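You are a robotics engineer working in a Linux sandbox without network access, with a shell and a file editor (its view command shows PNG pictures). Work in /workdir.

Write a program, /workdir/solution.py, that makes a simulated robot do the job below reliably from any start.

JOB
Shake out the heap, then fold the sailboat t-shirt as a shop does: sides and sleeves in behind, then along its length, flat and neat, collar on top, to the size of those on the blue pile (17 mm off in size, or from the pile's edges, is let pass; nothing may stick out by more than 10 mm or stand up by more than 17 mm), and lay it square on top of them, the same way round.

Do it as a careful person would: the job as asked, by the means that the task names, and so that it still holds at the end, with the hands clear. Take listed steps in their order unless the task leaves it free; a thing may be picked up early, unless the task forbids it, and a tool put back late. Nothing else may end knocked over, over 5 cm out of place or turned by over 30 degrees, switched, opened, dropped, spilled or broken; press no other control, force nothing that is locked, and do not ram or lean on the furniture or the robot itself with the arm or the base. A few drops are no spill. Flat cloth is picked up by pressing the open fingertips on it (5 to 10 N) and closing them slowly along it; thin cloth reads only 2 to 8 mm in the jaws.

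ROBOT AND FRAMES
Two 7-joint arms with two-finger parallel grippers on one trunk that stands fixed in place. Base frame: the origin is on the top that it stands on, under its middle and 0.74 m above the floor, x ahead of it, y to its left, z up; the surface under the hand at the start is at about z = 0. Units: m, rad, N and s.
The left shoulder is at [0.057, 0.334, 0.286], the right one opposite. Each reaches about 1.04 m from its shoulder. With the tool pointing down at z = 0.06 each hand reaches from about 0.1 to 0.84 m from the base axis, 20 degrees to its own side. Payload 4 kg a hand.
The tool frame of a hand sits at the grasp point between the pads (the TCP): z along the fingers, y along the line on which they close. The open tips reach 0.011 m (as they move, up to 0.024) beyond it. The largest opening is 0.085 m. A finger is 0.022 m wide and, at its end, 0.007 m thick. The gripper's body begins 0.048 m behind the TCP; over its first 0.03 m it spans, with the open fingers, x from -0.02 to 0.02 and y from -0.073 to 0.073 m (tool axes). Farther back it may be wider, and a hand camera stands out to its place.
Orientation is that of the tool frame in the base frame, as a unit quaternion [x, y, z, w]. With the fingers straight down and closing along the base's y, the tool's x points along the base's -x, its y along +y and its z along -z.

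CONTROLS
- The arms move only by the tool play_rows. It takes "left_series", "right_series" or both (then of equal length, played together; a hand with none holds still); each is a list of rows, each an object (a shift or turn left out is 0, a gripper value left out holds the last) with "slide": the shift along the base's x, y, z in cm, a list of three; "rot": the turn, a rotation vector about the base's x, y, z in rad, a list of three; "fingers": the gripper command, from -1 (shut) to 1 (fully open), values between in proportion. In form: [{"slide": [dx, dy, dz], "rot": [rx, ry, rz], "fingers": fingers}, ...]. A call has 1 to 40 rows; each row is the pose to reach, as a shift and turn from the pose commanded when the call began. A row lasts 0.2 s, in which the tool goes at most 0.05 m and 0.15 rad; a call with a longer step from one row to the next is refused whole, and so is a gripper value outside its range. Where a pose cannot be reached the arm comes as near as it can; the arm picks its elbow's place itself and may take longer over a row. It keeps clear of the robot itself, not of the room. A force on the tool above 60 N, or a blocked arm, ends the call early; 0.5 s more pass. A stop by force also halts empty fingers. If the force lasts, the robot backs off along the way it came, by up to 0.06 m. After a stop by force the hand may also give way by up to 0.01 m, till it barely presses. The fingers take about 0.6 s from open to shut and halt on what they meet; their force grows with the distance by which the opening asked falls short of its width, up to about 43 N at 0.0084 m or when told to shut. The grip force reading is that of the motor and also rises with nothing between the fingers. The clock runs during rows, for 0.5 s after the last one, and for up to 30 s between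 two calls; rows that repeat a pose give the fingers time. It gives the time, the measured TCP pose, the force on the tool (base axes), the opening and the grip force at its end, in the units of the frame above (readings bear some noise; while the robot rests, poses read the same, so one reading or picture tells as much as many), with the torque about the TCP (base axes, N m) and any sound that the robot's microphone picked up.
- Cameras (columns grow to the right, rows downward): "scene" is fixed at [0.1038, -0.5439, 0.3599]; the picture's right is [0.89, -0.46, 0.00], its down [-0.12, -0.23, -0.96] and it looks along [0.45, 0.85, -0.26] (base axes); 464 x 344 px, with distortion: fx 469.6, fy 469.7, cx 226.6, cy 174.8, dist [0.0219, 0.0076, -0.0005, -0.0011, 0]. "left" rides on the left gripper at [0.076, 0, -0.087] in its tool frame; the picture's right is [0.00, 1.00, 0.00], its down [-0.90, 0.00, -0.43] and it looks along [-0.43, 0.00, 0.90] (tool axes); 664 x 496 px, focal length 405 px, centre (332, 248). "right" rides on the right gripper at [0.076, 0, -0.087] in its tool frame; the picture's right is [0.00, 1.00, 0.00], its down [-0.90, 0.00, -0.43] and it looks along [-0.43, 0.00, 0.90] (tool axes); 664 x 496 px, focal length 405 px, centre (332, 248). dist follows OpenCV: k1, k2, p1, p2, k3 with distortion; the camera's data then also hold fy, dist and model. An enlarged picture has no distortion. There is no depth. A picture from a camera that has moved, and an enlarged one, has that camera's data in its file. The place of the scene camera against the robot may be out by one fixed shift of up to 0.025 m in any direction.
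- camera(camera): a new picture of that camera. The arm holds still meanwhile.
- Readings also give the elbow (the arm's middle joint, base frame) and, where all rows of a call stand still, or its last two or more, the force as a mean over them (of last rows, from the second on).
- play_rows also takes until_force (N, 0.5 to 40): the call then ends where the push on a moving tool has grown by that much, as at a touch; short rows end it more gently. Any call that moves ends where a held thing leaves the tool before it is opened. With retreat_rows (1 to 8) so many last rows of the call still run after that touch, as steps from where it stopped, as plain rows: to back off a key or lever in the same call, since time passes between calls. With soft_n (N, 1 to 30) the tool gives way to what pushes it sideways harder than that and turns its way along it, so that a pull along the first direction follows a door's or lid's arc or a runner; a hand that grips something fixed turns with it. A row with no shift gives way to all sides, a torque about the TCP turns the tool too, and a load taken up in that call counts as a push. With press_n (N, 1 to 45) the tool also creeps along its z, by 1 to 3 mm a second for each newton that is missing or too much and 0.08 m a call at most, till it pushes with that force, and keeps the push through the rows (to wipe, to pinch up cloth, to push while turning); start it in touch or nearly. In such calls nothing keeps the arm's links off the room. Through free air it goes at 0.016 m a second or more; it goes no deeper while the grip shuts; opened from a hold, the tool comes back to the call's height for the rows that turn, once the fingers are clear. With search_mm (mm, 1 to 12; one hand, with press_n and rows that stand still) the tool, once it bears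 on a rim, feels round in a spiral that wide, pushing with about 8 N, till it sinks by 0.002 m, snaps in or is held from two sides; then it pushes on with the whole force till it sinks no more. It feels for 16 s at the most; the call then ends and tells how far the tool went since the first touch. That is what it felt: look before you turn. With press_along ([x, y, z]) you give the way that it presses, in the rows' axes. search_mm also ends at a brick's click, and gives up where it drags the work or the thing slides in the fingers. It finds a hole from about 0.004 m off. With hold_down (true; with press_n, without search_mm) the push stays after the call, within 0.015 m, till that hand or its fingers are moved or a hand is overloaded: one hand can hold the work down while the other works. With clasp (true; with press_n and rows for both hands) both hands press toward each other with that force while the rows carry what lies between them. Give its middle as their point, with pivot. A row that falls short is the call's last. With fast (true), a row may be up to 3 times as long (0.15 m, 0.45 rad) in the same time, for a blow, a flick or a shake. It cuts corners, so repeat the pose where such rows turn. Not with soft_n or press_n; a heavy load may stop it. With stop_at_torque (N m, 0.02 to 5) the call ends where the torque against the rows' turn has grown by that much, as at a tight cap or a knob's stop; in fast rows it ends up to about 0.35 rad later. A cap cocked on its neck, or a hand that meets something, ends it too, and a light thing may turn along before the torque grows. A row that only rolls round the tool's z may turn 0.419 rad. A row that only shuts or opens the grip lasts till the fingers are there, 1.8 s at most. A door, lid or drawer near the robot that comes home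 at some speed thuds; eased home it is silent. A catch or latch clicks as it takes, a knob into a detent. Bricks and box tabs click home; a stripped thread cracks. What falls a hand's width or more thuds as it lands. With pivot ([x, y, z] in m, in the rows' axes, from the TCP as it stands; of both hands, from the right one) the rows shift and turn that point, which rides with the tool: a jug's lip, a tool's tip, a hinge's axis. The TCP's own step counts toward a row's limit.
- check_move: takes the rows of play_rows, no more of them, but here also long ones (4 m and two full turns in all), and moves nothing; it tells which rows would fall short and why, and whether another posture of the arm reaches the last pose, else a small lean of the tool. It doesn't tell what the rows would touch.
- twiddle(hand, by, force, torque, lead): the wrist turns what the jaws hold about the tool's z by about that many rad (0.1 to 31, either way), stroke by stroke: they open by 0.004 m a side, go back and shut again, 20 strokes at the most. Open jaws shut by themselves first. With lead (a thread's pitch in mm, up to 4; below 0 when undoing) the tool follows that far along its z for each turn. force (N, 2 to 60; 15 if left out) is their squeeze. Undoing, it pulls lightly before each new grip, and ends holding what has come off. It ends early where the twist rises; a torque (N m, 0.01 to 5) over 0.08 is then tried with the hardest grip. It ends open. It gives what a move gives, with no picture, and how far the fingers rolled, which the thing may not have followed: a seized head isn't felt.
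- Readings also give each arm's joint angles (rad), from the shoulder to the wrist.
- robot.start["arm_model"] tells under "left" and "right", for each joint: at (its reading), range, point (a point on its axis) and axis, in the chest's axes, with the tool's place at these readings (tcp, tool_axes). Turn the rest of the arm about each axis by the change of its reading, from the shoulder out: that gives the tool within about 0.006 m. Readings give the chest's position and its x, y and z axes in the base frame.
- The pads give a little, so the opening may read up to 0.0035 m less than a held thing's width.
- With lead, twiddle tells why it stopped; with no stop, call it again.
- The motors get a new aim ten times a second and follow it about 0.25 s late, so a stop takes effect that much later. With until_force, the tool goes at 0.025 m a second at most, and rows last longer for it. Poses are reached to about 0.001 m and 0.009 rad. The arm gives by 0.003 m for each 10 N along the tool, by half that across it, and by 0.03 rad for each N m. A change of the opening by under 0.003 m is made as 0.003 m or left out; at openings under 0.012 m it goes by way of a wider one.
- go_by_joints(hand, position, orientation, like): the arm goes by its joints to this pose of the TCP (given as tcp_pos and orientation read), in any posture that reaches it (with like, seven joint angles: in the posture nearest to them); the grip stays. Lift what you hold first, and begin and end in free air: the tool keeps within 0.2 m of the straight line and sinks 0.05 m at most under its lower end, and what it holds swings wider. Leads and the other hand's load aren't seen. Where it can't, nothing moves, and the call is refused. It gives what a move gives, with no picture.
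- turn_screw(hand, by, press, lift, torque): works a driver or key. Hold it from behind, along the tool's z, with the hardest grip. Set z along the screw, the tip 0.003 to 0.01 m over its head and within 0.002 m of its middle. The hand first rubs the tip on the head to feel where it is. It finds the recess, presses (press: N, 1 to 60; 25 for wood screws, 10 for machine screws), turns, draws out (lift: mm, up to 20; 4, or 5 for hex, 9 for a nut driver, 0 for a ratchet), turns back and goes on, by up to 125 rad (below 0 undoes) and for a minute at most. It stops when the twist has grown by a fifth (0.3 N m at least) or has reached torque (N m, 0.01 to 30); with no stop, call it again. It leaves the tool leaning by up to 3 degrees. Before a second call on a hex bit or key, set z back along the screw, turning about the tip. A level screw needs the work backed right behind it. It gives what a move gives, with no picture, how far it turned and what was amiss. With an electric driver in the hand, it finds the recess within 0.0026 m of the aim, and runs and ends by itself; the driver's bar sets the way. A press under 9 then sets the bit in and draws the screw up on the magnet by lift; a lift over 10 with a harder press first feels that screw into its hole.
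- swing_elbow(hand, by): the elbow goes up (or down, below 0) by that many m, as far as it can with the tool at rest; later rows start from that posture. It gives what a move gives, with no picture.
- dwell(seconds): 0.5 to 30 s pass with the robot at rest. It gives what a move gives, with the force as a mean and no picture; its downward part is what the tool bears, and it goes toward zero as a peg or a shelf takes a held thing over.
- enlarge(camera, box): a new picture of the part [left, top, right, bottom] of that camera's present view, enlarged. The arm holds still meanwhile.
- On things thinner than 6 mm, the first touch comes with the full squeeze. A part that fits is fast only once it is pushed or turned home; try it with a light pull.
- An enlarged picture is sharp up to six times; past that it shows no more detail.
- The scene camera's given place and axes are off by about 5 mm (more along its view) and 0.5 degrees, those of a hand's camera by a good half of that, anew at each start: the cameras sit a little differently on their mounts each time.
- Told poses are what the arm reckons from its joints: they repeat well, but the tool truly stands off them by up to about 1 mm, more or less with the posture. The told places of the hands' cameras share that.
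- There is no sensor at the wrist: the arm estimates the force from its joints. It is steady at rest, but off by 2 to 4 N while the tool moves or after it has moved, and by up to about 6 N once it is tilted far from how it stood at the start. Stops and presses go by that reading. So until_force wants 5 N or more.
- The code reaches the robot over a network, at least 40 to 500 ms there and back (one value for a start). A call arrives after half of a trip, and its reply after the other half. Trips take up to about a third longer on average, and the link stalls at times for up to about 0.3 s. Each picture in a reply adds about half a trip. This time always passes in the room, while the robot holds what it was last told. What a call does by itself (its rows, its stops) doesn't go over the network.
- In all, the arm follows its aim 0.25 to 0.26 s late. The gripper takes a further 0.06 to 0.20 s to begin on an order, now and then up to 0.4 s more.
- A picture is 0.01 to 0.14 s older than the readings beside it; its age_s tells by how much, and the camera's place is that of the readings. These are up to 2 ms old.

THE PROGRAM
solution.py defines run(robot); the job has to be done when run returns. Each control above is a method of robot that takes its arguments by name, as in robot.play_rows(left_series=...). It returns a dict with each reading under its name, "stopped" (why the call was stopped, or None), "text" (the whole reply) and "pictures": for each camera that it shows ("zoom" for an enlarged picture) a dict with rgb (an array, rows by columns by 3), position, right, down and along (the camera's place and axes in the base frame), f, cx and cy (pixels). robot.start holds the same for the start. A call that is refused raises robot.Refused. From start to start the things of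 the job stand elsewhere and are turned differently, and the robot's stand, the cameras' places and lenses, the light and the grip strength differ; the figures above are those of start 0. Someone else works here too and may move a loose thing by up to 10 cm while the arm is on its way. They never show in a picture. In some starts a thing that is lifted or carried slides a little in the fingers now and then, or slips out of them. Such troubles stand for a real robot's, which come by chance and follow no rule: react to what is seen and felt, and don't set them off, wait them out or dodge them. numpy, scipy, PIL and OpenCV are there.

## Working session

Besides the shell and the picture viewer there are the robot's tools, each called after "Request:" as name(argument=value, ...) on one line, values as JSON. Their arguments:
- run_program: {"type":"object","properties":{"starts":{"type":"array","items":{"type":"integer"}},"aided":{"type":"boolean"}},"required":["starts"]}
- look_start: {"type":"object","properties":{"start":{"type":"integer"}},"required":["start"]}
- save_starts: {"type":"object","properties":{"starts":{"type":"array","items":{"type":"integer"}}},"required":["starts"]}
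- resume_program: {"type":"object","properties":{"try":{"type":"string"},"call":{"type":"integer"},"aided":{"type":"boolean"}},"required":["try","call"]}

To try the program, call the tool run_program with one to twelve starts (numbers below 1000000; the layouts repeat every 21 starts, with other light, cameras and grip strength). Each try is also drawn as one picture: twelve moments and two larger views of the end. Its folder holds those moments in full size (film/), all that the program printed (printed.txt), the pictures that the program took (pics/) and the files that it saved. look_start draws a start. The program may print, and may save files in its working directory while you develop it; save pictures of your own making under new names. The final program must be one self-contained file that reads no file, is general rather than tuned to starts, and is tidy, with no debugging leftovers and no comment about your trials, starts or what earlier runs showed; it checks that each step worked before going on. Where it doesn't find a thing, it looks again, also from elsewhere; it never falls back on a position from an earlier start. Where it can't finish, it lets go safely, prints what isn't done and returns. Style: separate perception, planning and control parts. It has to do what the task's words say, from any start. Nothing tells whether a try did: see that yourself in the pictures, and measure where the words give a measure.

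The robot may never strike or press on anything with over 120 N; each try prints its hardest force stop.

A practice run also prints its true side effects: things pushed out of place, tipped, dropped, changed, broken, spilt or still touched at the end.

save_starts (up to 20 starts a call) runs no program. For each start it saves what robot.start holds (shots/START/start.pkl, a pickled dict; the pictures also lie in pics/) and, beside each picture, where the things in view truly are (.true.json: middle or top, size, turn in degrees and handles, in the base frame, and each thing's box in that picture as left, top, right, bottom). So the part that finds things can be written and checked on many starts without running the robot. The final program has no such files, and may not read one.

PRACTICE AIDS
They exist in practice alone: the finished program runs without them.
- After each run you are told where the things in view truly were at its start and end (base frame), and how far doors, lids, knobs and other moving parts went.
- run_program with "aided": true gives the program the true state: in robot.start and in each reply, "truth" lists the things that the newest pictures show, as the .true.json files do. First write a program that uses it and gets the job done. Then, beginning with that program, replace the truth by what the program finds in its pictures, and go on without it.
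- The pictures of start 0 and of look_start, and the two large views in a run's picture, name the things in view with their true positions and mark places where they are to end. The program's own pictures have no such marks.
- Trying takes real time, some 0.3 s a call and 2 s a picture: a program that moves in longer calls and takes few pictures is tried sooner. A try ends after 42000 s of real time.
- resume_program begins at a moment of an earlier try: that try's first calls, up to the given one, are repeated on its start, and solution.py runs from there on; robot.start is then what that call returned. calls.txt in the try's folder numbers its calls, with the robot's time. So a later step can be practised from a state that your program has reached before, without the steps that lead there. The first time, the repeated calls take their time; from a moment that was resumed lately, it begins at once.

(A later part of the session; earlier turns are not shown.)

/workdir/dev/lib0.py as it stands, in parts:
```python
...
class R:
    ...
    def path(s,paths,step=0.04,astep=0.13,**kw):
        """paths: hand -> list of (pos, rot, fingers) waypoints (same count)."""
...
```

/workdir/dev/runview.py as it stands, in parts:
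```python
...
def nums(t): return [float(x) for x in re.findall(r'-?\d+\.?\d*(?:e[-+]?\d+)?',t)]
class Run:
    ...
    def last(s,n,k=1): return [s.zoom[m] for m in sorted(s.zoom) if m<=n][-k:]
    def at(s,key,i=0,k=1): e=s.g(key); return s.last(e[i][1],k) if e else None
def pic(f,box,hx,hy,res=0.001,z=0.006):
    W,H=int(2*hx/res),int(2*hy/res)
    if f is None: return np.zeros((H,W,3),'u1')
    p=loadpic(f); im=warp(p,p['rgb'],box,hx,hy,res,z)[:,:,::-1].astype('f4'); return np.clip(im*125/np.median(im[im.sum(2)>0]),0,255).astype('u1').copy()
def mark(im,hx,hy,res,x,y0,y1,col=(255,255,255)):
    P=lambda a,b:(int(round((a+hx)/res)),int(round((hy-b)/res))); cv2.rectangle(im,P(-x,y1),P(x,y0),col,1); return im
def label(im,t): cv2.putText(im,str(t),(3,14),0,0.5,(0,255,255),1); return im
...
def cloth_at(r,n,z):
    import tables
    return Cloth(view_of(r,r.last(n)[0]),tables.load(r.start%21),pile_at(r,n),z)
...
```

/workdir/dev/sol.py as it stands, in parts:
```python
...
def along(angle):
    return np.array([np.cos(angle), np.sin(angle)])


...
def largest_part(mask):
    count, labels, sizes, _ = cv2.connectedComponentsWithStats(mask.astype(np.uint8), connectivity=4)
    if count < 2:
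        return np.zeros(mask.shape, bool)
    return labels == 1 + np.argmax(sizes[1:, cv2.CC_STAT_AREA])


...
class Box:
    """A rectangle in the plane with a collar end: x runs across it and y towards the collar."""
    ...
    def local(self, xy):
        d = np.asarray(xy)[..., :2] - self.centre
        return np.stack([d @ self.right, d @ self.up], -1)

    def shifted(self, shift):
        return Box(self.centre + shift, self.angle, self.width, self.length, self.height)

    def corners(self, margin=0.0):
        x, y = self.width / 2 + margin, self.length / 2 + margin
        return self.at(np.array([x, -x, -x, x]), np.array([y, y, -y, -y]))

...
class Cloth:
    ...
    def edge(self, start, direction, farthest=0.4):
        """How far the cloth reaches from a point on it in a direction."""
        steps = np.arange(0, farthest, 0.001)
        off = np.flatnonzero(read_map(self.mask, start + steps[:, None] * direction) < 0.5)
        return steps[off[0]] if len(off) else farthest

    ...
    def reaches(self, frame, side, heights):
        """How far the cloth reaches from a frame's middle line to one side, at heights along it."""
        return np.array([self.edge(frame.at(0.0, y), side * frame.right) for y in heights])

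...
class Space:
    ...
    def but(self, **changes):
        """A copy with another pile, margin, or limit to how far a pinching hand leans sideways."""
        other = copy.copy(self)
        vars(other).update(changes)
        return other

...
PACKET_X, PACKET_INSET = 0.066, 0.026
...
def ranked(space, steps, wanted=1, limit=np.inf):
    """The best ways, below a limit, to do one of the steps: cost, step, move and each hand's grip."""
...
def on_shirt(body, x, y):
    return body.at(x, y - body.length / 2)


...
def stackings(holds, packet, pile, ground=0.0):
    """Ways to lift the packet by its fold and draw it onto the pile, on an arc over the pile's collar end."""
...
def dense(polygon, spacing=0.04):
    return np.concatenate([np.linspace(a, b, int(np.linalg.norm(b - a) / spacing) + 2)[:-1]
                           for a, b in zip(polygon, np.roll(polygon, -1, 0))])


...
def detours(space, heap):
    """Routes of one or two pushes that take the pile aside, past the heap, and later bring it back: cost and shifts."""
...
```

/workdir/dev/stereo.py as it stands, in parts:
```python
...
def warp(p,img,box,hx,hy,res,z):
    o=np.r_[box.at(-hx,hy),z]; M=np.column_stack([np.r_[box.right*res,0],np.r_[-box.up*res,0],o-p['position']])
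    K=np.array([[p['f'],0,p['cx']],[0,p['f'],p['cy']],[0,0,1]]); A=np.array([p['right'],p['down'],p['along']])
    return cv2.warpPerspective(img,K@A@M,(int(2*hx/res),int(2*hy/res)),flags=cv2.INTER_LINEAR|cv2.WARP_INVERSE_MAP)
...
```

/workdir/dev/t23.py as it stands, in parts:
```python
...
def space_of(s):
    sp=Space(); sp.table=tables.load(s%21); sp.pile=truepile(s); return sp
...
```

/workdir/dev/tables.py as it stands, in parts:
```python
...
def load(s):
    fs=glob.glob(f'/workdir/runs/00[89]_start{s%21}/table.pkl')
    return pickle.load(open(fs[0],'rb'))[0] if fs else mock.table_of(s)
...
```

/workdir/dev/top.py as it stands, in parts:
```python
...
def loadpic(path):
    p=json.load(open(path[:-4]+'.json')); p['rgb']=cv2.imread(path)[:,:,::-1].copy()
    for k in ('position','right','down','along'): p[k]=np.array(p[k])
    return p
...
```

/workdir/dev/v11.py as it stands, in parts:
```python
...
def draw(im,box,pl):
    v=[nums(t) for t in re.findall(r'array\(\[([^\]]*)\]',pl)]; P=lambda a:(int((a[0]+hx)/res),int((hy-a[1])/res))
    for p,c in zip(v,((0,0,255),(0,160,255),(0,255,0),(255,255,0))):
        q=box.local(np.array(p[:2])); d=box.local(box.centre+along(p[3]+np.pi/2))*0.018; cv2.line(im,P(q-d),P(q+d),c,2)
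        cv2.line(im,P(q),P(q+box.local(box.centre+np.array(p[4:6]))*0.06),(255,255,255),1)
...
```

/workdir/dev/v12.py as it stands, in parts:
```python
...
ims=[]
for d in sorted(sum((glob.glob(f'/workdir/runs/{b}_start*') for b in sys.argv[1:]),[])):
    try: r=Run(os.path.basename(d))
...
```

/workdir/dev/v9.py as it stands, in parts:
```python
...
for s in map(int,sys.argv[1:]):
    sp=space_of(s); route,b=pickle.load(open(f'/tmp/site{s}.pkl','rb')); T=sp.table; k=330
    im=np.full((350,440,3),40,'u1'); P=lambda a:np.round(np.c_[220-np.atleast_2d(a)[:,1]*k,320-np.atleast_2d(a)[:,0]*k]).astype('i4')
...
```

View /workdir/view/a.png

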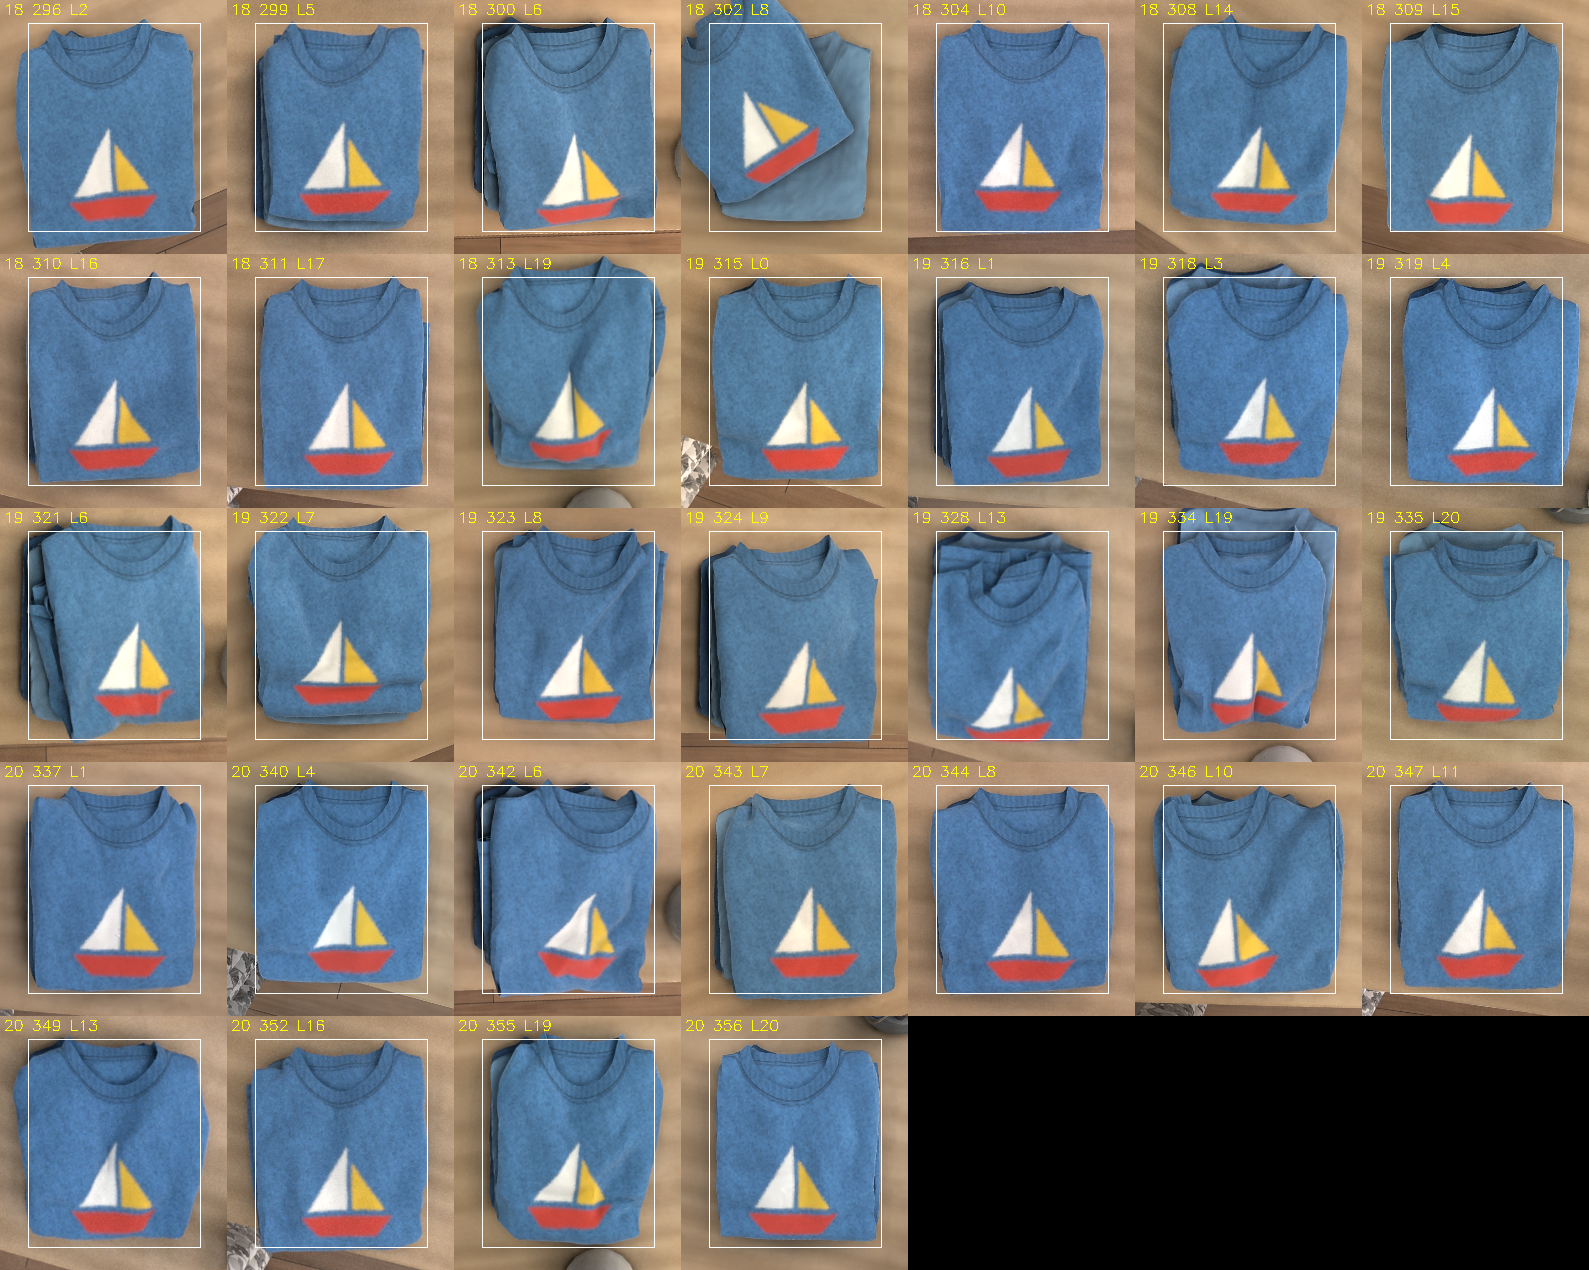

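```bash
cd /workdir/dev; for r in 018_start300 019_start321 020_start342 018_start313 019_start334 020_start355 020_start337 020_start346; do echo "== $r"; grep -v "^#" ../runs/$r/log.txt | grep -A6 "^PACKET" | grep "PLAN\|JAWS\|HELD\|STACK" | sed 's/array//g; s/np.float64//g; s/  */ /g' | cut -c1-260; done; cat t23.py | head -30; (python t26.py 6 > /tmp/o5 2>&1 &  python t26.py 19 > /tmp/o20 2>&1; wait); cat /tmp/o5 /tmp/o20
```

```text
== 018_start300
PLAN 198 0.0 {'left': (([ 0.394, -0.145, 0.004, -0.262, 0.078, 0.29 ]), ([ 0.323, 0.366, 0.062, -0.231, 0.412, 0.4 ]), (1.09)), 'right': (([ 0.252, -0.146, 0.004, 3.28 , -0.041, 0.297]), ([ 0.191, 0.36 , 0.062, 3.311, 0.613, -0.201]), (0.61))}
JAWS 4.3/33 2.9/32
HELD 3.6/33 2.4/33
== 019_start321
PLAN 168 5 {'left': (([ 0.238, -0.17 , 0.004, 0.366, -0.221, 0.237]), ([0.192, 0.348, 0.06 , 0.518, 0.413, 0.4 ]), (0.7)), 'right': (([ 0.397, -0.201, 0.004, -0.734, 0.201, 0.223]), ([ 0.324, 0.343, 0.06 , -0.582, 0.013, -0.2 ]), (0.22))}
JAWS 6.5/28 2.2/34
HELD 5.8/26 1.4/34
STACK 185 [ 0.001 0.004 0.012 -0.005] 0.072 0.017 ['a part of it stands up']
== 020_start342
PLAN 200 6 {'left': (([ 0.214, -0.175, 0.004, 0.618, -0.243, 0.196]), ([0.194, 0.365, 0.054, 0.514, 0.214, 0.4 ]), (0.7)), 'right': (([ 0.373, -0.157, 0.004, -0.482, 0.139, 0.266]), ([ 0.326, 0.364, 0.054, -0.586, 0.014, -0.2 ]), (0.27))}
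JAWS 8.4/10 6.4/20
HELD 8.0/8 6.0/19
STACK 217 [0.004 0.006 0.001 0.004] 0.067 0.01 []
== 018_start313
PLAN 147 2.0 {'left': (([ 0.415, -0.14 , 0.004, -1.341, 0.241, 0.287]), ([0.199, 0.327, 0.054, 0.096, 0.359, 0.319]), (0.43)), 'right': (([ 0.304, -0.031, 0.004, 2.9 , -0.001, 0.309]), ([ 0.095, 0.246, 0.054, 4.338, -0.241, -0.281]), (0.34))}
JAWS 0.0/18 4.3/12
JAWS 0.0/18
HELD 0.0/18 3.6/22
== 019_start334
PLAN 143 5 {'left': (([ 0.403, -0.164, 0.004, -1.44 , 0.278, 0.188]), ([0.206, 0.318, 0.06 , 0.09 , 0.361, 0.321]), (0.57)), 'right': (([ 0.302, -0.038, 0.004, 2.802, -0.042, 0.333]), ([ 0.099, 0.24 , 0.06 , 4.332, -0.239, -0.279]), (0.33))}
JAWS 5.7/23 2.9/20
HELD 4.4/20 2.3/19
STACK 161 [-0.019 0.008 0.003 -0.003] 0.074 0.013 ['it is not square on the pile']
== 020_start355
PLAN 148 12 {'left': (([ 0.386, -0.196, 0.004, -1.483, 0.264, 0.425]), ([0.205, 0.315, 0.052, 0.192, 0.36 , 0.32 ]), (0.57)), 'right': (([ 0.302, -0.065, 0.004, 2.559, -0.065, 0.402]), ([ 0.1 , 0.234, 0.052, 4.234, -0.24 , -0.28 ]), (0.4))}
JAWS 2.3/25 8.9/6
HELD 2.0/24 4.0/32
STACK 169 [ 0.008 -0.01 -0. -0.004] 0.067 0.013 []
== 020_start337
PLAN 156 0 {'left': (([ 0.376, -0.16 , 0.004, -0.092, 0.027, 0.299]), ([ 0.383, 0.361, 0.057, -0.113, -0.235, 0.398]), (0.52)), 'right': (([ 0.235, -0.178, 0.004, 3.45 , -0.091, 0.286]), ([ 0.252, 0.348, 0.057, 3.429, -0.035, -0.002]), (0.29))}
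JAWS 6.8/23 8.8/8
HELD 6.5/22 4.4/42
STACK 175 [-0.006 0.001 -0.006 -0.004] 0.07 0.009 []
== 020_start346
PLAN 190 6 {'left': (([ 0.201, -0.04 , 0.004, -2.653, -0.273, 0.195]), ([ 0.578, 0.079, 0.057, -3.351, -0.149, -0.134]), (0.38)), 'right': (([ 0.361, -0.05 , 0.004, -0.612, 0.172, 0.246]), ([ 0.674, -0.012, 0.057, -1.309, -0.149, -0.134]), (0.25))}
JAWS 5.7/24 7.2/23
HELD 5.3/21 6.5/19
STACK 209 [ 0.003 0.011 -0.006 -0.002] 0.061 0.013 []
from sol import *
import sol,tables,util,sys,time
from stereo import truepile
def space_of(s):
    sp=Space(); sp.table=tables.load(s%21); sp.pile=truepile(s); return sp
def report(sp,b):
    log=[]; keep=sol.ranked
    def spy(*a):
        o=keep(*a); c,st,mv,_=o[0]; rows,_=in_steps(mv,0.04,0.2); P=np.stack([rows[h] for h in HANDS],1)
        (l,lb),(r,rb)=(sp.room(h,P[:,k]) for k,h in enumerate(HANDS))
        log.append('%.0f(d%.0f %d,%d,%d l%.1f)'%(c,st.drawback,l.min()*1000,r.min()*1000,arm_gap(lb,rb).min()*1000,np.linalg.norm(P[...,4:],axis=-1).max())); return o
    sol.ranked=spy; sp.margin=SITE_MARGIN; sol.folding_cost(sp,b,1e9); sp.margin=MARGIN; sol.ranked=keep
    cb=clearance(sp,on_shirt(b,*dense(mirrored(BODY_OUTLINE)).T)).min(); cs=clearance(sp,on_shirt(b,*mirrored(SLEEVE_OUTLINE).T)).min()
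    return ' '.join(map(str,[np.round(b.centre,2),round(np.degrees(b.angle)),'clear %d %d'%(cb*1000,cs*1000),*log]))
if __name__=='__main__':
  for s in map(int,sys.argv[1:]):
    sp=space_of(s); t=time.time(); b=choose_site(sp)
    print(s,report(sp,b),'pile',round(np.degrees(sp.pile.angle)),'cpu',round(time.time()-t),flush=True)
6 1 [0. 0.]:108 [0. 0.]:108 legs 0 cpu 24 [ 0.31 -0.1 ] 90 clear 14 -23 25(d0 6,10,13) 4(d0 33,22,24) 30(d16 12,19,74) 11(d7 20,23,112) 19(d6 18,26,20)
19 1 [0. 0.]:59 [0. 0.]:59 legs 0 cpu 21 [ 0.39 -0.06] 40 clear 23 -28 5(d0 12,20,26) 4(d0 18,21,20) 3(d2 37,33,116) 9(d2 1,32,116) 25(d6 21,17,17)
```

```bash
cd /workdir/dev; cat > t36.py <<'E'
import sys,pickle
from runview import *
np.set_printoptions(precision=0,suppress=True,linewidth=200)
def boat(f,box,z):
    P=loadpic(f); im=warp(P,P['rgb'],box,0.15,0.17,0.001,z).astype('f4'); R,G,B=[np.log(im[...,k]+1) for k in range(3)]
    red=largest_part(cv2.morphologyEx(((R-G>0.6)&(R-B>0.6)).astype('u1'),cv2.MORPH_OPEN,np.ones((3,3)))>0)
    p=np.argwhere(red)[:,::-1].astype(float); c=p.mean(0); u=np.linalg.svd(p-c,full_matrices=False)[2][0]; u*=np.sign(u[0])
    return c[0]-150,170-c[1],-np.degrees(np.arctan2(u[1],u[0]))
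rows=[]
for d in sorted(sum((glob.glob(f'/workdir/runs/{b}_start*') for b in sys.argv[1:]),[])):
    n=os.path.basename(d)
    try: r=Run(n)
    except Exception as e: continue
    if not(r.g('PACKET') and r.g('STRIP')): continue
    e=r.g('STRIP')[-1]; s=nums(e[2]); strip=Box(r.body.at(s[0],s[1]),r.body.angle+s[2],s[3],s[4]); pk=r.g('PACKET')[-1]
    x=[x for x in r.g('PLAN') if e[1]<=x[1]<=pk[1]][-1]; j=[x for x in r.g('JAWS') if e[1]<=x[1]<=pk[1]][-1]
    p=np.array([nums(t) for t in re.findall(r'array\(\[([^\]]*)\]',x[2])]); H=[]
    c=cloth_at(r,pk[1],0.016); cs=cloth_at(r,e[1],0.008)
    for a in sorted((0,2),key=lambda a:strip.local(p[a])[0]):
        o=along(p[a,3]+np.pi/2); o=o*np.sign(o@strip.up); h=strip.local(p[a,:2]-0.0255*o); en=strip.local(p[a+1]); sg=np.sign(h[0])
        H.append([h[0]*1e3,(h[1]-strip.length/2)*1e3,10*sg*p[a,4:]@strip.right,10*p[a,4:]@strip.up,10*sg*p[a+1,4:]@strip.right,-10*p[a+1,4:]@strip.up,float(j[2].split()[1+a//2].split('/')[0]),(c.edge(strip.at(sg*0.055,-0.15),strip.up)-0.15-(h[1]+en[1])/2)*1e3])
    bx=boat(r.last(pk[1])[0],Box(strip.at(0,-0.17),strip.angle,0,0),0.02)
    o=strip.local(cs.outline); tips=[o[(o[:,0]*q>0.02)][np.argmax(o[(o[:,0]*q>0.02),1])] for q in(-1,1)]
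    tc=strip.local(c.outline); 
    print(n[1:3]+n[-3:],'L%2d'%(r.start%21),np.array(H[0]),np.array(H[1]),'col',np.array([tips[0][0]+tips[1][0]])*500,'boat',np.array(bx))
    rows.append(np.r_[H[0],H[1],bx])
np.save('/tmp/lf.npy',np.array(rows))
E
python t36.py 019 020
```

```text
19315 L 0 [-72. -47.  -0.   1.   0.  -2.   3. -20.] [ 70. -56.   1.   1.   1.   3.   5. -17.] col [-4.] boat [-14.  93.   2.]
19316 L 1 [-69. -44.   3.  -1.   0.  -2.   3. -25.] [ 74. -58.   1.   1.   1.   3.   2. -18.] col [-4.] boat [-12.  84.   6.]
19318 L 3 [-72. -48.   1.   1.   0.  -4.   4. -30.] [ 70. -53.   1.   1.   3.   1.   2. -21.] col [-0.] boat [-9. 69.  9.]
19319 L 4 [-71. -49.   6.  -3.  -1.  -4.   3. -16.] [ 72. -53.   1.   1.   0.   2.   2. -12.] col [-2.] boat [-13.  84.   6.]
19320 L 5 [-71. -73.   1.   1.   4.  -1.   2. -15.] [ 71. -53.   1.   1.   0.   0.   2. -20.] col [8.] boat [13. 95.  0.]
19321 L 6 [-67. -52.   3.  -1.   0.  -4.   2. -20.] [  76. -163.    1.    1.   -0.    4.    1.  -12.] col [2.] boat [-10.  77.   3.]
19322 L 7 [-71. -50.   1.   0.   2.  -4.   2. -20.] [ 71. -51.   1.   1.  -3.   2.   3. -22.] col [3.] boat [13. 84.  5.]
19323 L 8 [-67. -63.   1.   1.   6.  -2.   3. -18.] [ 76. -76.   1.   1.  -0.   2.   3. -12.] col [-8.] boat [  0. 100.   9.]
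19324 L 9 [-71. -47.  -0.   1.  -0.  -2.   3. -22.] [ 71. -49.   1.   1.   1.   3.   3. -19.] col [3.] boat [-3. 85.  5.]
19328 L13 [-68. -81.  -0.   1.  -0.   0.   3. -10.] [ 74. -90.   1.   1.  -0.   4.   4.  -7.] col [-4.] boat [ -2. 114.   3.]
19334 L19 [-72. -72.   1.   0.   2.   4.   2. -10.] [ 70. -55.   1.   1.   4.  -1.   2.  -8.] col [-6.] boat [-10.  95.   3.]
19335 L20 [-68. -49.   1.   1.   0.  -2.   4. -28.] [  74. -175.    1.    1.    1.    3.    1.  -36.] col [9.] boat [-34.  96.  15.]
20337 L 1 [-67. -43.   2.  -0.  -0.  -2.   3. -22.] [ 68. -52.   1.   1.   1.   3.   3.  -9.] col [-7.] boat [-22.  77.   5.]
20340 L 4 [-66. -41.   2.  -0.  -1.  -2.   3. -15.] [ 68. -55.   1.   1.   2.   3.   2. -10.] col [-12.] boat [-23.  90.   3.]
20341 L 5 [-76. -45.   4.  -0.   5.   0.   4. -14.] [ 42. -66.   0.   1.   3.   1.   4. -10.] col [-17.] boat [-14.  80.   1.]
20342 L 6 [-61. -35.   4.  -1.  -0.  -2.   3. -28.] [ 61. -52.   1.   1.   1.   3.   4. -19.] col [-20.] boat [-18.  68.   1.]
20343 L 7 [-69. -50.   1.   0.   1.  -4.   3. -16.] [ 69. -52.  -0.   1.  -3.   2.   3. -13.] col [5.] boat [-4. 75.  3.]
20344 L 8 [-61. -42.   1.   0.   2.  -4.   4. -21.] [ 74. -59.   1.   1.  -3.   2.   3. -20.] col [-8.] boat [-12.  84.   1.]
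20346 L10 [-72. -54.   2.  -0.  -4.   4.   4. -18.] [ 60. -49.   0.   1.   6.  -2.   3. -22.] col [26.] boat [11. 99.  7.]
20347 L11 [-69. -46.   2.  -0.  -1.  -2.   3. -16.] [ 69. -50.   1.   1.   2.   3.   2.  -9.] col [3.] boat [ 1. 87.  6.]
20349 L13 [-69. -56.   1.   0.  -2.  -4.   3. -23.] [ 67. -50.   1.   1.   2.   3.   4. -25.] col [-9.] boat [-7. 74. -0.]
20352 L16 [-68. -43.   1.   0.  -3.   2.   4. -27.] [ 71. -57.   1.   1.   2.  -2.   5. -17.] col [-9.] boat [-14.  81.   5.]
20355 L19 [-55. -44.   1.   0.   1.   0.   3. -22.] [ 57. -50.   1.   1.   5.  -3.   3. -28.] col [4.] boat [ 3. 65. -2.]
20356 L20 [-49. -43.   3.  -1.   4.  -0.   3. -16.] [ 56. -49.   1.   1.   3.   1.   3. -12.] col [7.] boat [-2. 90.  4.]
```

```bash
cd /workdir/dev; cat > t37.py <<'E'
from t23 import *
import pickle
np.set_printoptions(precision=2,suppress=True)
def steps(packet,pile): return stackings([packet.at(side*PACKET_X,PACKET_INSET-pile.length/2) for side in(1,-1)],packet,pile)
def rep(sp,packet):
    c,st,mv,_=ranked(sp,steps(packet,sp.pile))[0]; return c,'%.0f(d%.0f rel %.1f/%.1f/%.1f)'%(c,st.drawback,*[np.linalg.norm(mv['left'][k,4:]-mv['right'][k,4:]) for k in(0,8,-2)])
for s in map(int,sys.argv[1:]):
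    sp=space_of(s); route,b=pickle.load(open(f'/tmp/site{s}.pkl','rb')); sp.pile=sp.pile.shifted(sum(route)); t=time.time()
    packet=Box(on_shirt(b,0,0.052),b.angle+np.pi,sp.pile.width,sp.pile.length); c,txt=rep(sp,packet); out=[]
    if c>5:
        for cost,sh in sorted(detours(sp,dense(packet.corners(0.02))),key=lambda d:d[0])[:25]:
            c2,t2=rep(sp.but(pile=sp.pile.shifted(sum(sh))),packet); out.append((cost+2*c2,f'{np.round(sp.pile.local(sp.pile.centre+sum(sh)),2)+0.} {cost:.0f}+{t2}'))
    print(s,'legs',len(route),txt,len(out),[o[1] for o in sorted(out)[:2]],round(time.time()-t),flush=True)
E
(python t37.py 6 1 3 5 7 9 11 13 15 17 20 > /tmp/o5 2>&1 &  python t37.py 19 0 2 4 8 10 12 14 16 18 > /tmp/o20 2>&1; wait); cat /tmp/o5 /tmp/o20
```

```text
6 legs 0 12(d9 rel 0.1/0.2/0.4) 0 [] 2
1 legs 0 2(d0 rel 0.1/0.2/0.6) 0 [] 0
3 legs 0 2(d0 rel 0.2/0.2/0.4) 0 [] 0
5 legs 2 5(d2 rel 0.3/0.5/0.2) 9 ['[ 0.   -0.05] 6+4(d2 rel 0.3/0.4/0.2)', '[ 0.  -0.1] 8+4(d0 rel 0.3/0.4/0.2)'] 11
7 legs 0 5(d2 rel 0.1/0.6/0.6) 19 ['[0.   0.05] 2+5(d2 rel 0.1/0.6/0.6)', '[ 0.   -0.05] 4+5(d0 rel 0.1/0.6/0.9)'] 21
9 legs 1 4(d0 rel 0.2/0.2/0.7) 0 [] 0
11 legs 0 3(d0 rel 0.1/0.2/0.6) 0 [] 0
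13 legs 0 2(d0 rel 0.1/0.2/0.5) 0 [] 0
15 legs 1 3(d0 rel 0.1/0.2/0.5) 0 [] 0
17 legs 0 2(d0 rel 0.2/0.2/0.5) 0 [] 0
20 legs 2 24(d14 rel 0.3/0.4/0.9) 3 ['[ 0.   -0.05] 20+8(d2 rel 0.3/0.8/0.2)', '[-0.05  0.05] 17+14(d9 rel 0.3/0.4/0.4)'] 9
19 legs 0 15(d6 rel 0.4/0.4/0.8) 2 ['[-0.15  0.  ] 12+15(d6 rel 0.4/0.6/0.6)', '[-0.1  0. ] 10+17(d6 rel 0.4/0.4/0.7)'] 6
0 legs 2 2(d0 rel 0.1/0.2/0.6) 0 [] 0
2 legs 1 8(d0 rel 0.2/0.6/0.7) 25 ['[0.   0.15] 5+5(d0 rel 0.2/0.2/0.4)', '[0.  0.1] 5+5(d0 rel 0.2/0.4/0.8)'] 19
4 legs 2 3(d0 rel 0.1/0.2/0.5) 0 [] 0
8 legs 0 7(d0 rel 0.3/0.6/0.8) 25 ['[0.   0.05] 2+6(d0 rel 0.3/0.6/0.7)', '[0.1  0.05] 6+5(d0 rel 0.3/0.6/0.6)'] 40
10 legs 2 6(d0 rel 0.3/0.6/0.4) 17 ['[0.   0.05] 12+5(d0 rel 0.3/0.6/0.4)', '[0.05 0.  ] 13+6(d0 rel 0.3/0.6/0.4)'] 12
12 legs 0 4(d0 rel 0.2/0.4/0.5) 0 [] 0
14 legs 2 5(d2 rel 0.1/0.6/0.3) 0 [] 0
16 legs 2 9(d2 rel 0.3/0.6/0.7) 25 ['[0.   0.05] 7+6(d2 rel 0.3/0.6/0.4)', '[0.  0.1] 7+6(d2 rel 0.3/0.6/0.6)'] 21
18 legs 0 4(d0 rel 0.2/0.4/0.8) 0 [] 0
```

```bash
cd /workdir/dev; cat > v13.py <<'E'
import sys
from runview import *
rows=[[],[]]; res=0.0007
for n in sys.argv[1:]:
    r=Run(n); s=r.g('STACK')[0]; p=nums([x for x in r.g('PILE') if x[1]<s[1]][-1][2]); pile=Box(p[1:3],p[3],0,0)
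    pl=[x for x in r.g('PLAN') if x[1]>r.g('PACKET')[-1][1]][0]; P=np.array([nums(t) for t in re.findall(r'array\(\[([^\]]*)\]',pl[2])])
    e=r.g('STRIP')[-1]; v=nums(e[2]); strip=Box(r.body.at(v[0],v[1]),r.body.angle+v[2],0,0); k=nums(r.g('PACKET')[-1][2]); pk=Box(strip.at(k[0],k[1]),strip.angle+np.pi+k[2],0,0)
    for row,f,box,z,ps in((0,r.last(pl[1])[0],pk,0.016,P[[0,2]]),(1,r.at('STACK',0,2)[0],pile,0.059,P[[1,3]])):
        im=mark(pic(f,box,0.135,0.15,res,z),0.135,0.15,res,0.0945,-0.1145,0.1145); Q=lambda a:(int((a[0]+0.135)/res),int((0.15-a[1])/res))
        for p,c in zip(ps,((0,0,255),(0,255,0))):
            q=box.local(p[:2]); d=box.local(box.centre+along(p[3]+np.pi/2))*(0.027 if not row else 0.005); cv2.line(im,Q(q-d),Q(q+d),c,2); cv2.line(im,Q(q),Q(q+box.local(box.centre+p[4:6])*0.06),(255,255,255),1)
        rows[row].append(label(im,n))
cv2.imwrite('/workdir/view/a.png',np.vstack([np.hstack(x) for x in rows]))
E
python v13.py 020_start342 019_start321 020_start355 019_start334
```

```text
(no output)
```

View /workdir/view/a.png

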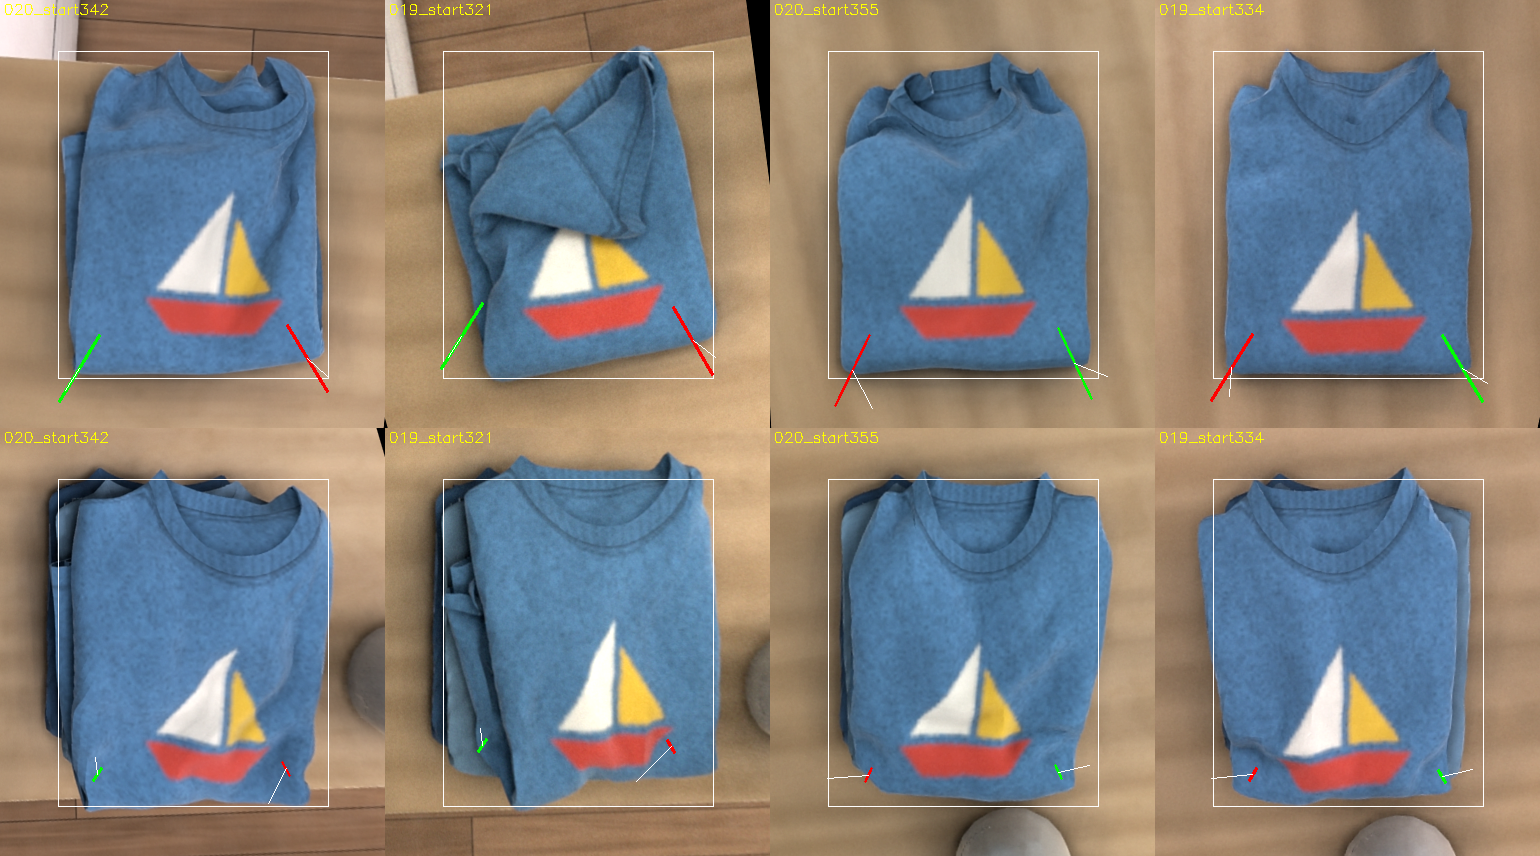

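```bash
cd /workdir/dev; cat > t38.py <<'E'
import sys,pickle
from runview import *
np.set_printoptions(precision=0,suppress=True,linewidth=200)
rows=[];ims=[]
for d in sorted(sum((glob.glob(f'/workdir/runs/{b}_start*') for b in sys.argv[1:]),[])):
    n=os.path.basename(d)
    try: r=Run(n)
    except Exception as e: continue
    if not r.g('STRIP') or len(r.g('BODY'))>1: continue
    b=r.body; n0=r.g('BODY')[0][1]; m=r.g('STRIP')[0][1]
    D=[x[1] for x in r.g('DID') if n0<=x[1]<=m and 'True' in x[2]]
    for side,dn in zip((-1,1),D):
        pl=[x for x in r.g('PLAN') if x[1]<dn][-1]; j=[x for x in r.g('JAWS') if x[1]<dn][-1]; after=[x for x in r.g('SEEN') if x[1]>dn][0][1]
        p=np.array([nums(t) for t in re.findall(r'array\(\[([^\]]*)\]',pl[2])]); a=0 if b.local(p[0])[1]>b.local(p[2])[1] else 2
        c=cloth_at(r,after,0.008); c0=cloth_at(r,pl[1],0.004)
        o=along(p[a,3]+np.pi/2); o=o*np.sign(side*o@b.right); h=b.local(p[a,:2]-0.018*o); en=b.local(p[a+1]); line=side*(h[0]+en[0])/2
        oh=along(p[2-a,3]+np.pi/2); oh=oh*np.sign(side*oh@b.right); hl=side*(b.local(p[2-a,:2]-0.018*oh)[0]+b.local(p[3-a])[0])/2
        re_=c.reaches(b,side,(-0.19,-0.05,0.09,0.16))
        row=np.r_[side,side*h[0]*1e3,(b.length/2-h[1])*1e3,10*np.arcsin(o@b.up),10*p[a,4:]@b.up,10*side*p[a,4:]@b.right,10*p[a+1,4:]@b.up,-10*side*p[a+1,4:]@b.right,float(j[2].split()[1+a//2].split('/')[0]),c0.reaches(b,side,(0.04,0.07,0.1,0.13,0.16))*1e3,(re_[0]-hl)*1e3,(re_[1:]-line)*1e3]
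        rows.append(row); print(n[1:3]+n[-3:],row[:9].astype(int),row[9:14].astype(int),row[14:].round().astype(int))
np.save('/tmp/sf.npy',np.array(rows))
E
python t38.py 018 019 020 | sed 's/  */ /g'; python - <<'E'
import numpy as np
np.set_printoptions(precision=2,suppress=True,linewidth=200)
R=np.load('/tmp/sf.npy'); R=R[np.abs(R[:,-2]-np.median(R[:,-2]))<30]
for s in(-1,1): print(s,R[R[:,0]==s,14:].mean(0),R[R[:,0]==s,14:].std(0))
y=R[:,-2:].mean(1); print([round(np.corrcoef(R[:,k],y)[0,1],2) for k in range(14)])
E
```

```text
18296 [ -1 180 126 0 0 0 0 4 4] [168 211 201 196 176] [4 0 0 1]
18296 [ 1 178 126 0 0 0 0 4 2] [207 208 202 185 171] [ 1 1 -1 -2]
18299 [ -1 144 127 -6 0 0 0 3 8] [173 189 194 183 167] [ -9 -11 -11 -14]
18299 [ 1 179 126 -5 -4 -3 1 2 3] [201 217 232 198 157] [ 3 -4 -10 -14]
18300 [ -1 192 126 6 0 0 0 4 4] [178 211 229 214 172] [ 6 -6 -7 -8]
18300 [ 1 159 126 -5 -2 -1 0 4 3] [198 213 203 183 144] [-2 2 -1 -6]
18302 [ -1 174 126 0 0 0 0 3 5] [171 197 199 196 175] [-2 -3 -6 -7]
18302 [ 1 182 126 0 0 0 0 3 1] [174 204 208 189 166] [2 3 2 4]
18304 [ -1 166 127 0 0 0 1 3 3] [177 205 190 184 168] [9 0 1 2]
18304 [ 1 188 127 -5 -2 -1 0 4 5] [204 210 213 190 160] [7 2 0 0]
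18308 [ -1 171 126 0 0 0 0 3 4] [203 198 198 188 163] [ 4 0 -2 -3]
18308 [ 1 173 126 0 0 0 0 3 2] [205 211 194 178 156] [-3 1 3 1]
18309 [ -1 186 127 0 0 0 0 3 2] [179 208 209 207 174] [5 5 6 4]
18309 [ 1 172 127 0 0 0 0 3 3] [202 201 194 183 157] [3 2 1 3]
18310 [ -1 171 126 6 0 0 0 2 6] [179 190 199 198 170] [12 7 6 4]
18310 [ 1 180 126 -5 -2 -1 0 3 4] [175 198 206 190 163] [ 7 0 -9 -14]
18311 [ -1 179 126 -5 -3 -2 1 4 3] [195 206 206 203 178] [ 0 -6 -9 -7]
18311 [ 1 180 126 0 0 0 -1 2 2] [183 203 205 191 176] [7 3 2 2]
18313 [ -1 168 126 6 4 -3 0 3 3] [175 190 188 191 174] [ 0 -3 -5 0]
18313 [ 1 182 126 -6 0 0 0 2 3] [207 210 209 192 168] [ 5 0 -4 0]
18314 [ -1 176 127 5 4 -3 1 2 3] [186 203 200 190 165] [ 7 1 0 -3]
18314 [ 1 169 127 -6 -3 -2 0 2 4] [195 199 194 189 166] [ -8 -10 -16 -4]
19315 [ -1 172 126 0 0 0 0 4 3] [167 193 196 186 170] [-6 -4 -3 -2]
19315 [ 1 164 126 0 0 0 0 4 2] [194 196 185 171 155] [6 4 2 3]
19316 [ -1 165 126 5 2 -1 0 4 6] [173 189 190 188 169] [ 5 -8 -9 -7]
19316 [ 1 152 126 -6 -1 0 0 4 4] [199 202 197 182 164] [5 7 0 2]
19318 [ -1 197 127 0 0 0 0 4 3] [171 193 216 196 162] [-10 -2 2 4]
19318 [ 1 170 127 0 0 0 0 4 3] [199 207 187 168 129] [ -5 -7 -11 -9]
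19319 [ -1 176 126 0 0 0 0 4 6] [163 188 203 208 163] [ 1 -3 -7 -9]
19319 [ 1 148 126 0 0 0 0 4 3] [195 187 177 170 161] [3 4 4 9]
19320 [ -1 146 127 5 4 -3 0 4 4] [161 168 172 156 145] [-4 -3 -1 -4]
19320 [ 1 187 127 6 4 -3 1 2 2] [208 225 241 210 170] [ 0 -19 -21 -20]
19321 [ -1 194 126 6 2 -1 0 4 2] [198 207 218 209 175] [ 7 -11 -12 -13]
19321 [ 1 154 126 -6 -1 -1 0 4 6] [192 207 201 186 164] [-16 -10 -14 -1]
19322 [ -1 182 126 0 0 0 0 4 3] [178 204 201 192 175] [11 11 6 4]
19322 [ 1 179 126 0 0 0 0 4 3] [205 208 208 199 171] [-5 -5 -4 -2]
19323 [ -1 194 127 0 0 0 1 3 3] [182 211 218 204 172] [-2 -4 -3 -4]
19323 [ 1 176 126 0 4 0 0 4 2] [204 207 197 181 159] [-1 -4 -4 -3]
19324 [ -1 178 126 0 0 0 0 4 3] [165 203 202 204 178] [-2 -4 -4 -5]
19324 [ 1 172 126 0 0 0 0 4 2] [206 208 195 179 158] [ 9 2 -2 -3]
19328 [ -1 187 126 -5 -3 -2 0 3 2] [175 209 231 211 175] [-11 -5 0 0]
19328 [ 1 173 126 0 0 0 0 3 2] [194 198 196 182 162] [3 4 3 5]
19334 [ -1 176 126 6 4 -3 0 3 2] [164 199 196 188 175] [ -3 -6 -9 -12]
19334 [ 1 179 126 -6 0 0 1 2 3] [200 207 203 187 166] [ 0 -2 -1 0]
19335 [ -1 175 126 5 0 0 1 2 4] [178 208 197 189 169] [2 4 6 4]
19335 [ 1 181 126 -6 -4 -3 1 2 4] [201 210 203 185 166] [ 5 -4 -15 0]
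20337 [ -1 175 127 0 0 0 0 4 3] [181 198 201 186 172] [-4 -8 -2 1]
20337 [ 1 151 127 6 2 -1 0 2 3] [168 201 194 181 162] [ 4 0 -9 -3]
20340 [ -1 186 126 0 0 0 0 3 4] [168 192 210 198 175] [3 3 1 1]
20340 [ 1 165 127 0 0 0 0 3 4] [195 203 187 175 152] [11 4 -1 2]
20341 [ -1 169 126 6 1 -1 0 2 3] [187 200 194 186 172] [-4 -3 -5 -5]
20341 [ 1 127 108 -6 -4 -3 0 3 2] [193 190 193 187 179] [ -3 -12 34 -10]
20342 [ -1 185 108 -5 -1 -1 0 4 5] [182 205 207 208 179] [12 5 -1 -4]
20342 [ 1 170 127 6 0 0 0 2 2] [156 195 188 172 152] [-6 -7 -6 -3]
20343 [ -1 176 127 0 0 0 0 4 3] [165 189 199 192 179] [ 7 3 -2 0]
20343 [ 1 185 127 0 0 0 0 4 3] [208 212 213 194 173] [11 4 2 1]
20344 [ -1 177 126 6 0 0 0 3 3] [197 209 200 192 164] [ 3 -1 -2 -5]
20344 [ 1 189 127 0 0 0 0 3 2] [210 214 214 190 166] [ 6 6 8 12]
20346 [ -1 154 127 0 -1 0 0 4 2] [142 167 180 167 148] [1 3 2 2]
20346 [ 1 181 126 0 0 0 -1 2 2] [221 214 200 187 140] [-3 4 3 -3]
20347 [ -1 175 127 0 0 0 0 3 3] [172 197 200 193 170] [ 7 3 -1 -1]
20347 [ 1 170 127 0 0 0 0 3 4] [205 202 194 194 172] [-4 -2 -1 5]
20349 [ -1 193 126 0 0 0 0 3 4] [191 202 211 199 177] [ -3 -9 -12 1]
20349 [ 1 177 127 0 0 0 0 3 2] [176 208 197 179 160] [10 1 -4 -1]
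20352 [ -1 175 127 0 0 0 0 4 2] [170 201 193 189 164] [-1 -8 -9 -9]
20352 [ 1 163 127 0 0 0 0 4 1] [207 199 189 185 148] [10 6 3 7]
20355 [ -1 182 126 6 2 -1 0 3 4] [206 216 204 189 157] [-10 -14 -15 -17]
20355 [ 1 176 126 5 2 -1 1 2 2] [199 203 198 185 143] [-4 0 0 -5]
20356 [ -1 170 127 5 1 -1 1 2 4] [176 208 194 182 162] [ 0 -2 2 -4]
20356 [ 1 167 108 -5 -4 -3 1 2 3] [212 223 238 205 167] [ 2 -3 -10 -17]
-1 [ 1.04 -2.23 -2.97 -3.25] [6.11 5.48 5.47 5.51]
1 [ 1.87 -0.51 -3.28 -1.6 ] [5.96 5.44 6.59 6.83]
[np.float64(0.06), np.float64(-0.03), np.float64(0.17), np.float64(-0.0), np.float64(-0.04), np.float64(0.55), np.float64(-0.2), np.float64(0.14), np.float64(-0.25), np.float64(-0.04), np.float64(-0.24), np.float64(-0.33), np.float64(-0.25), np.float64(-0.01)]
```

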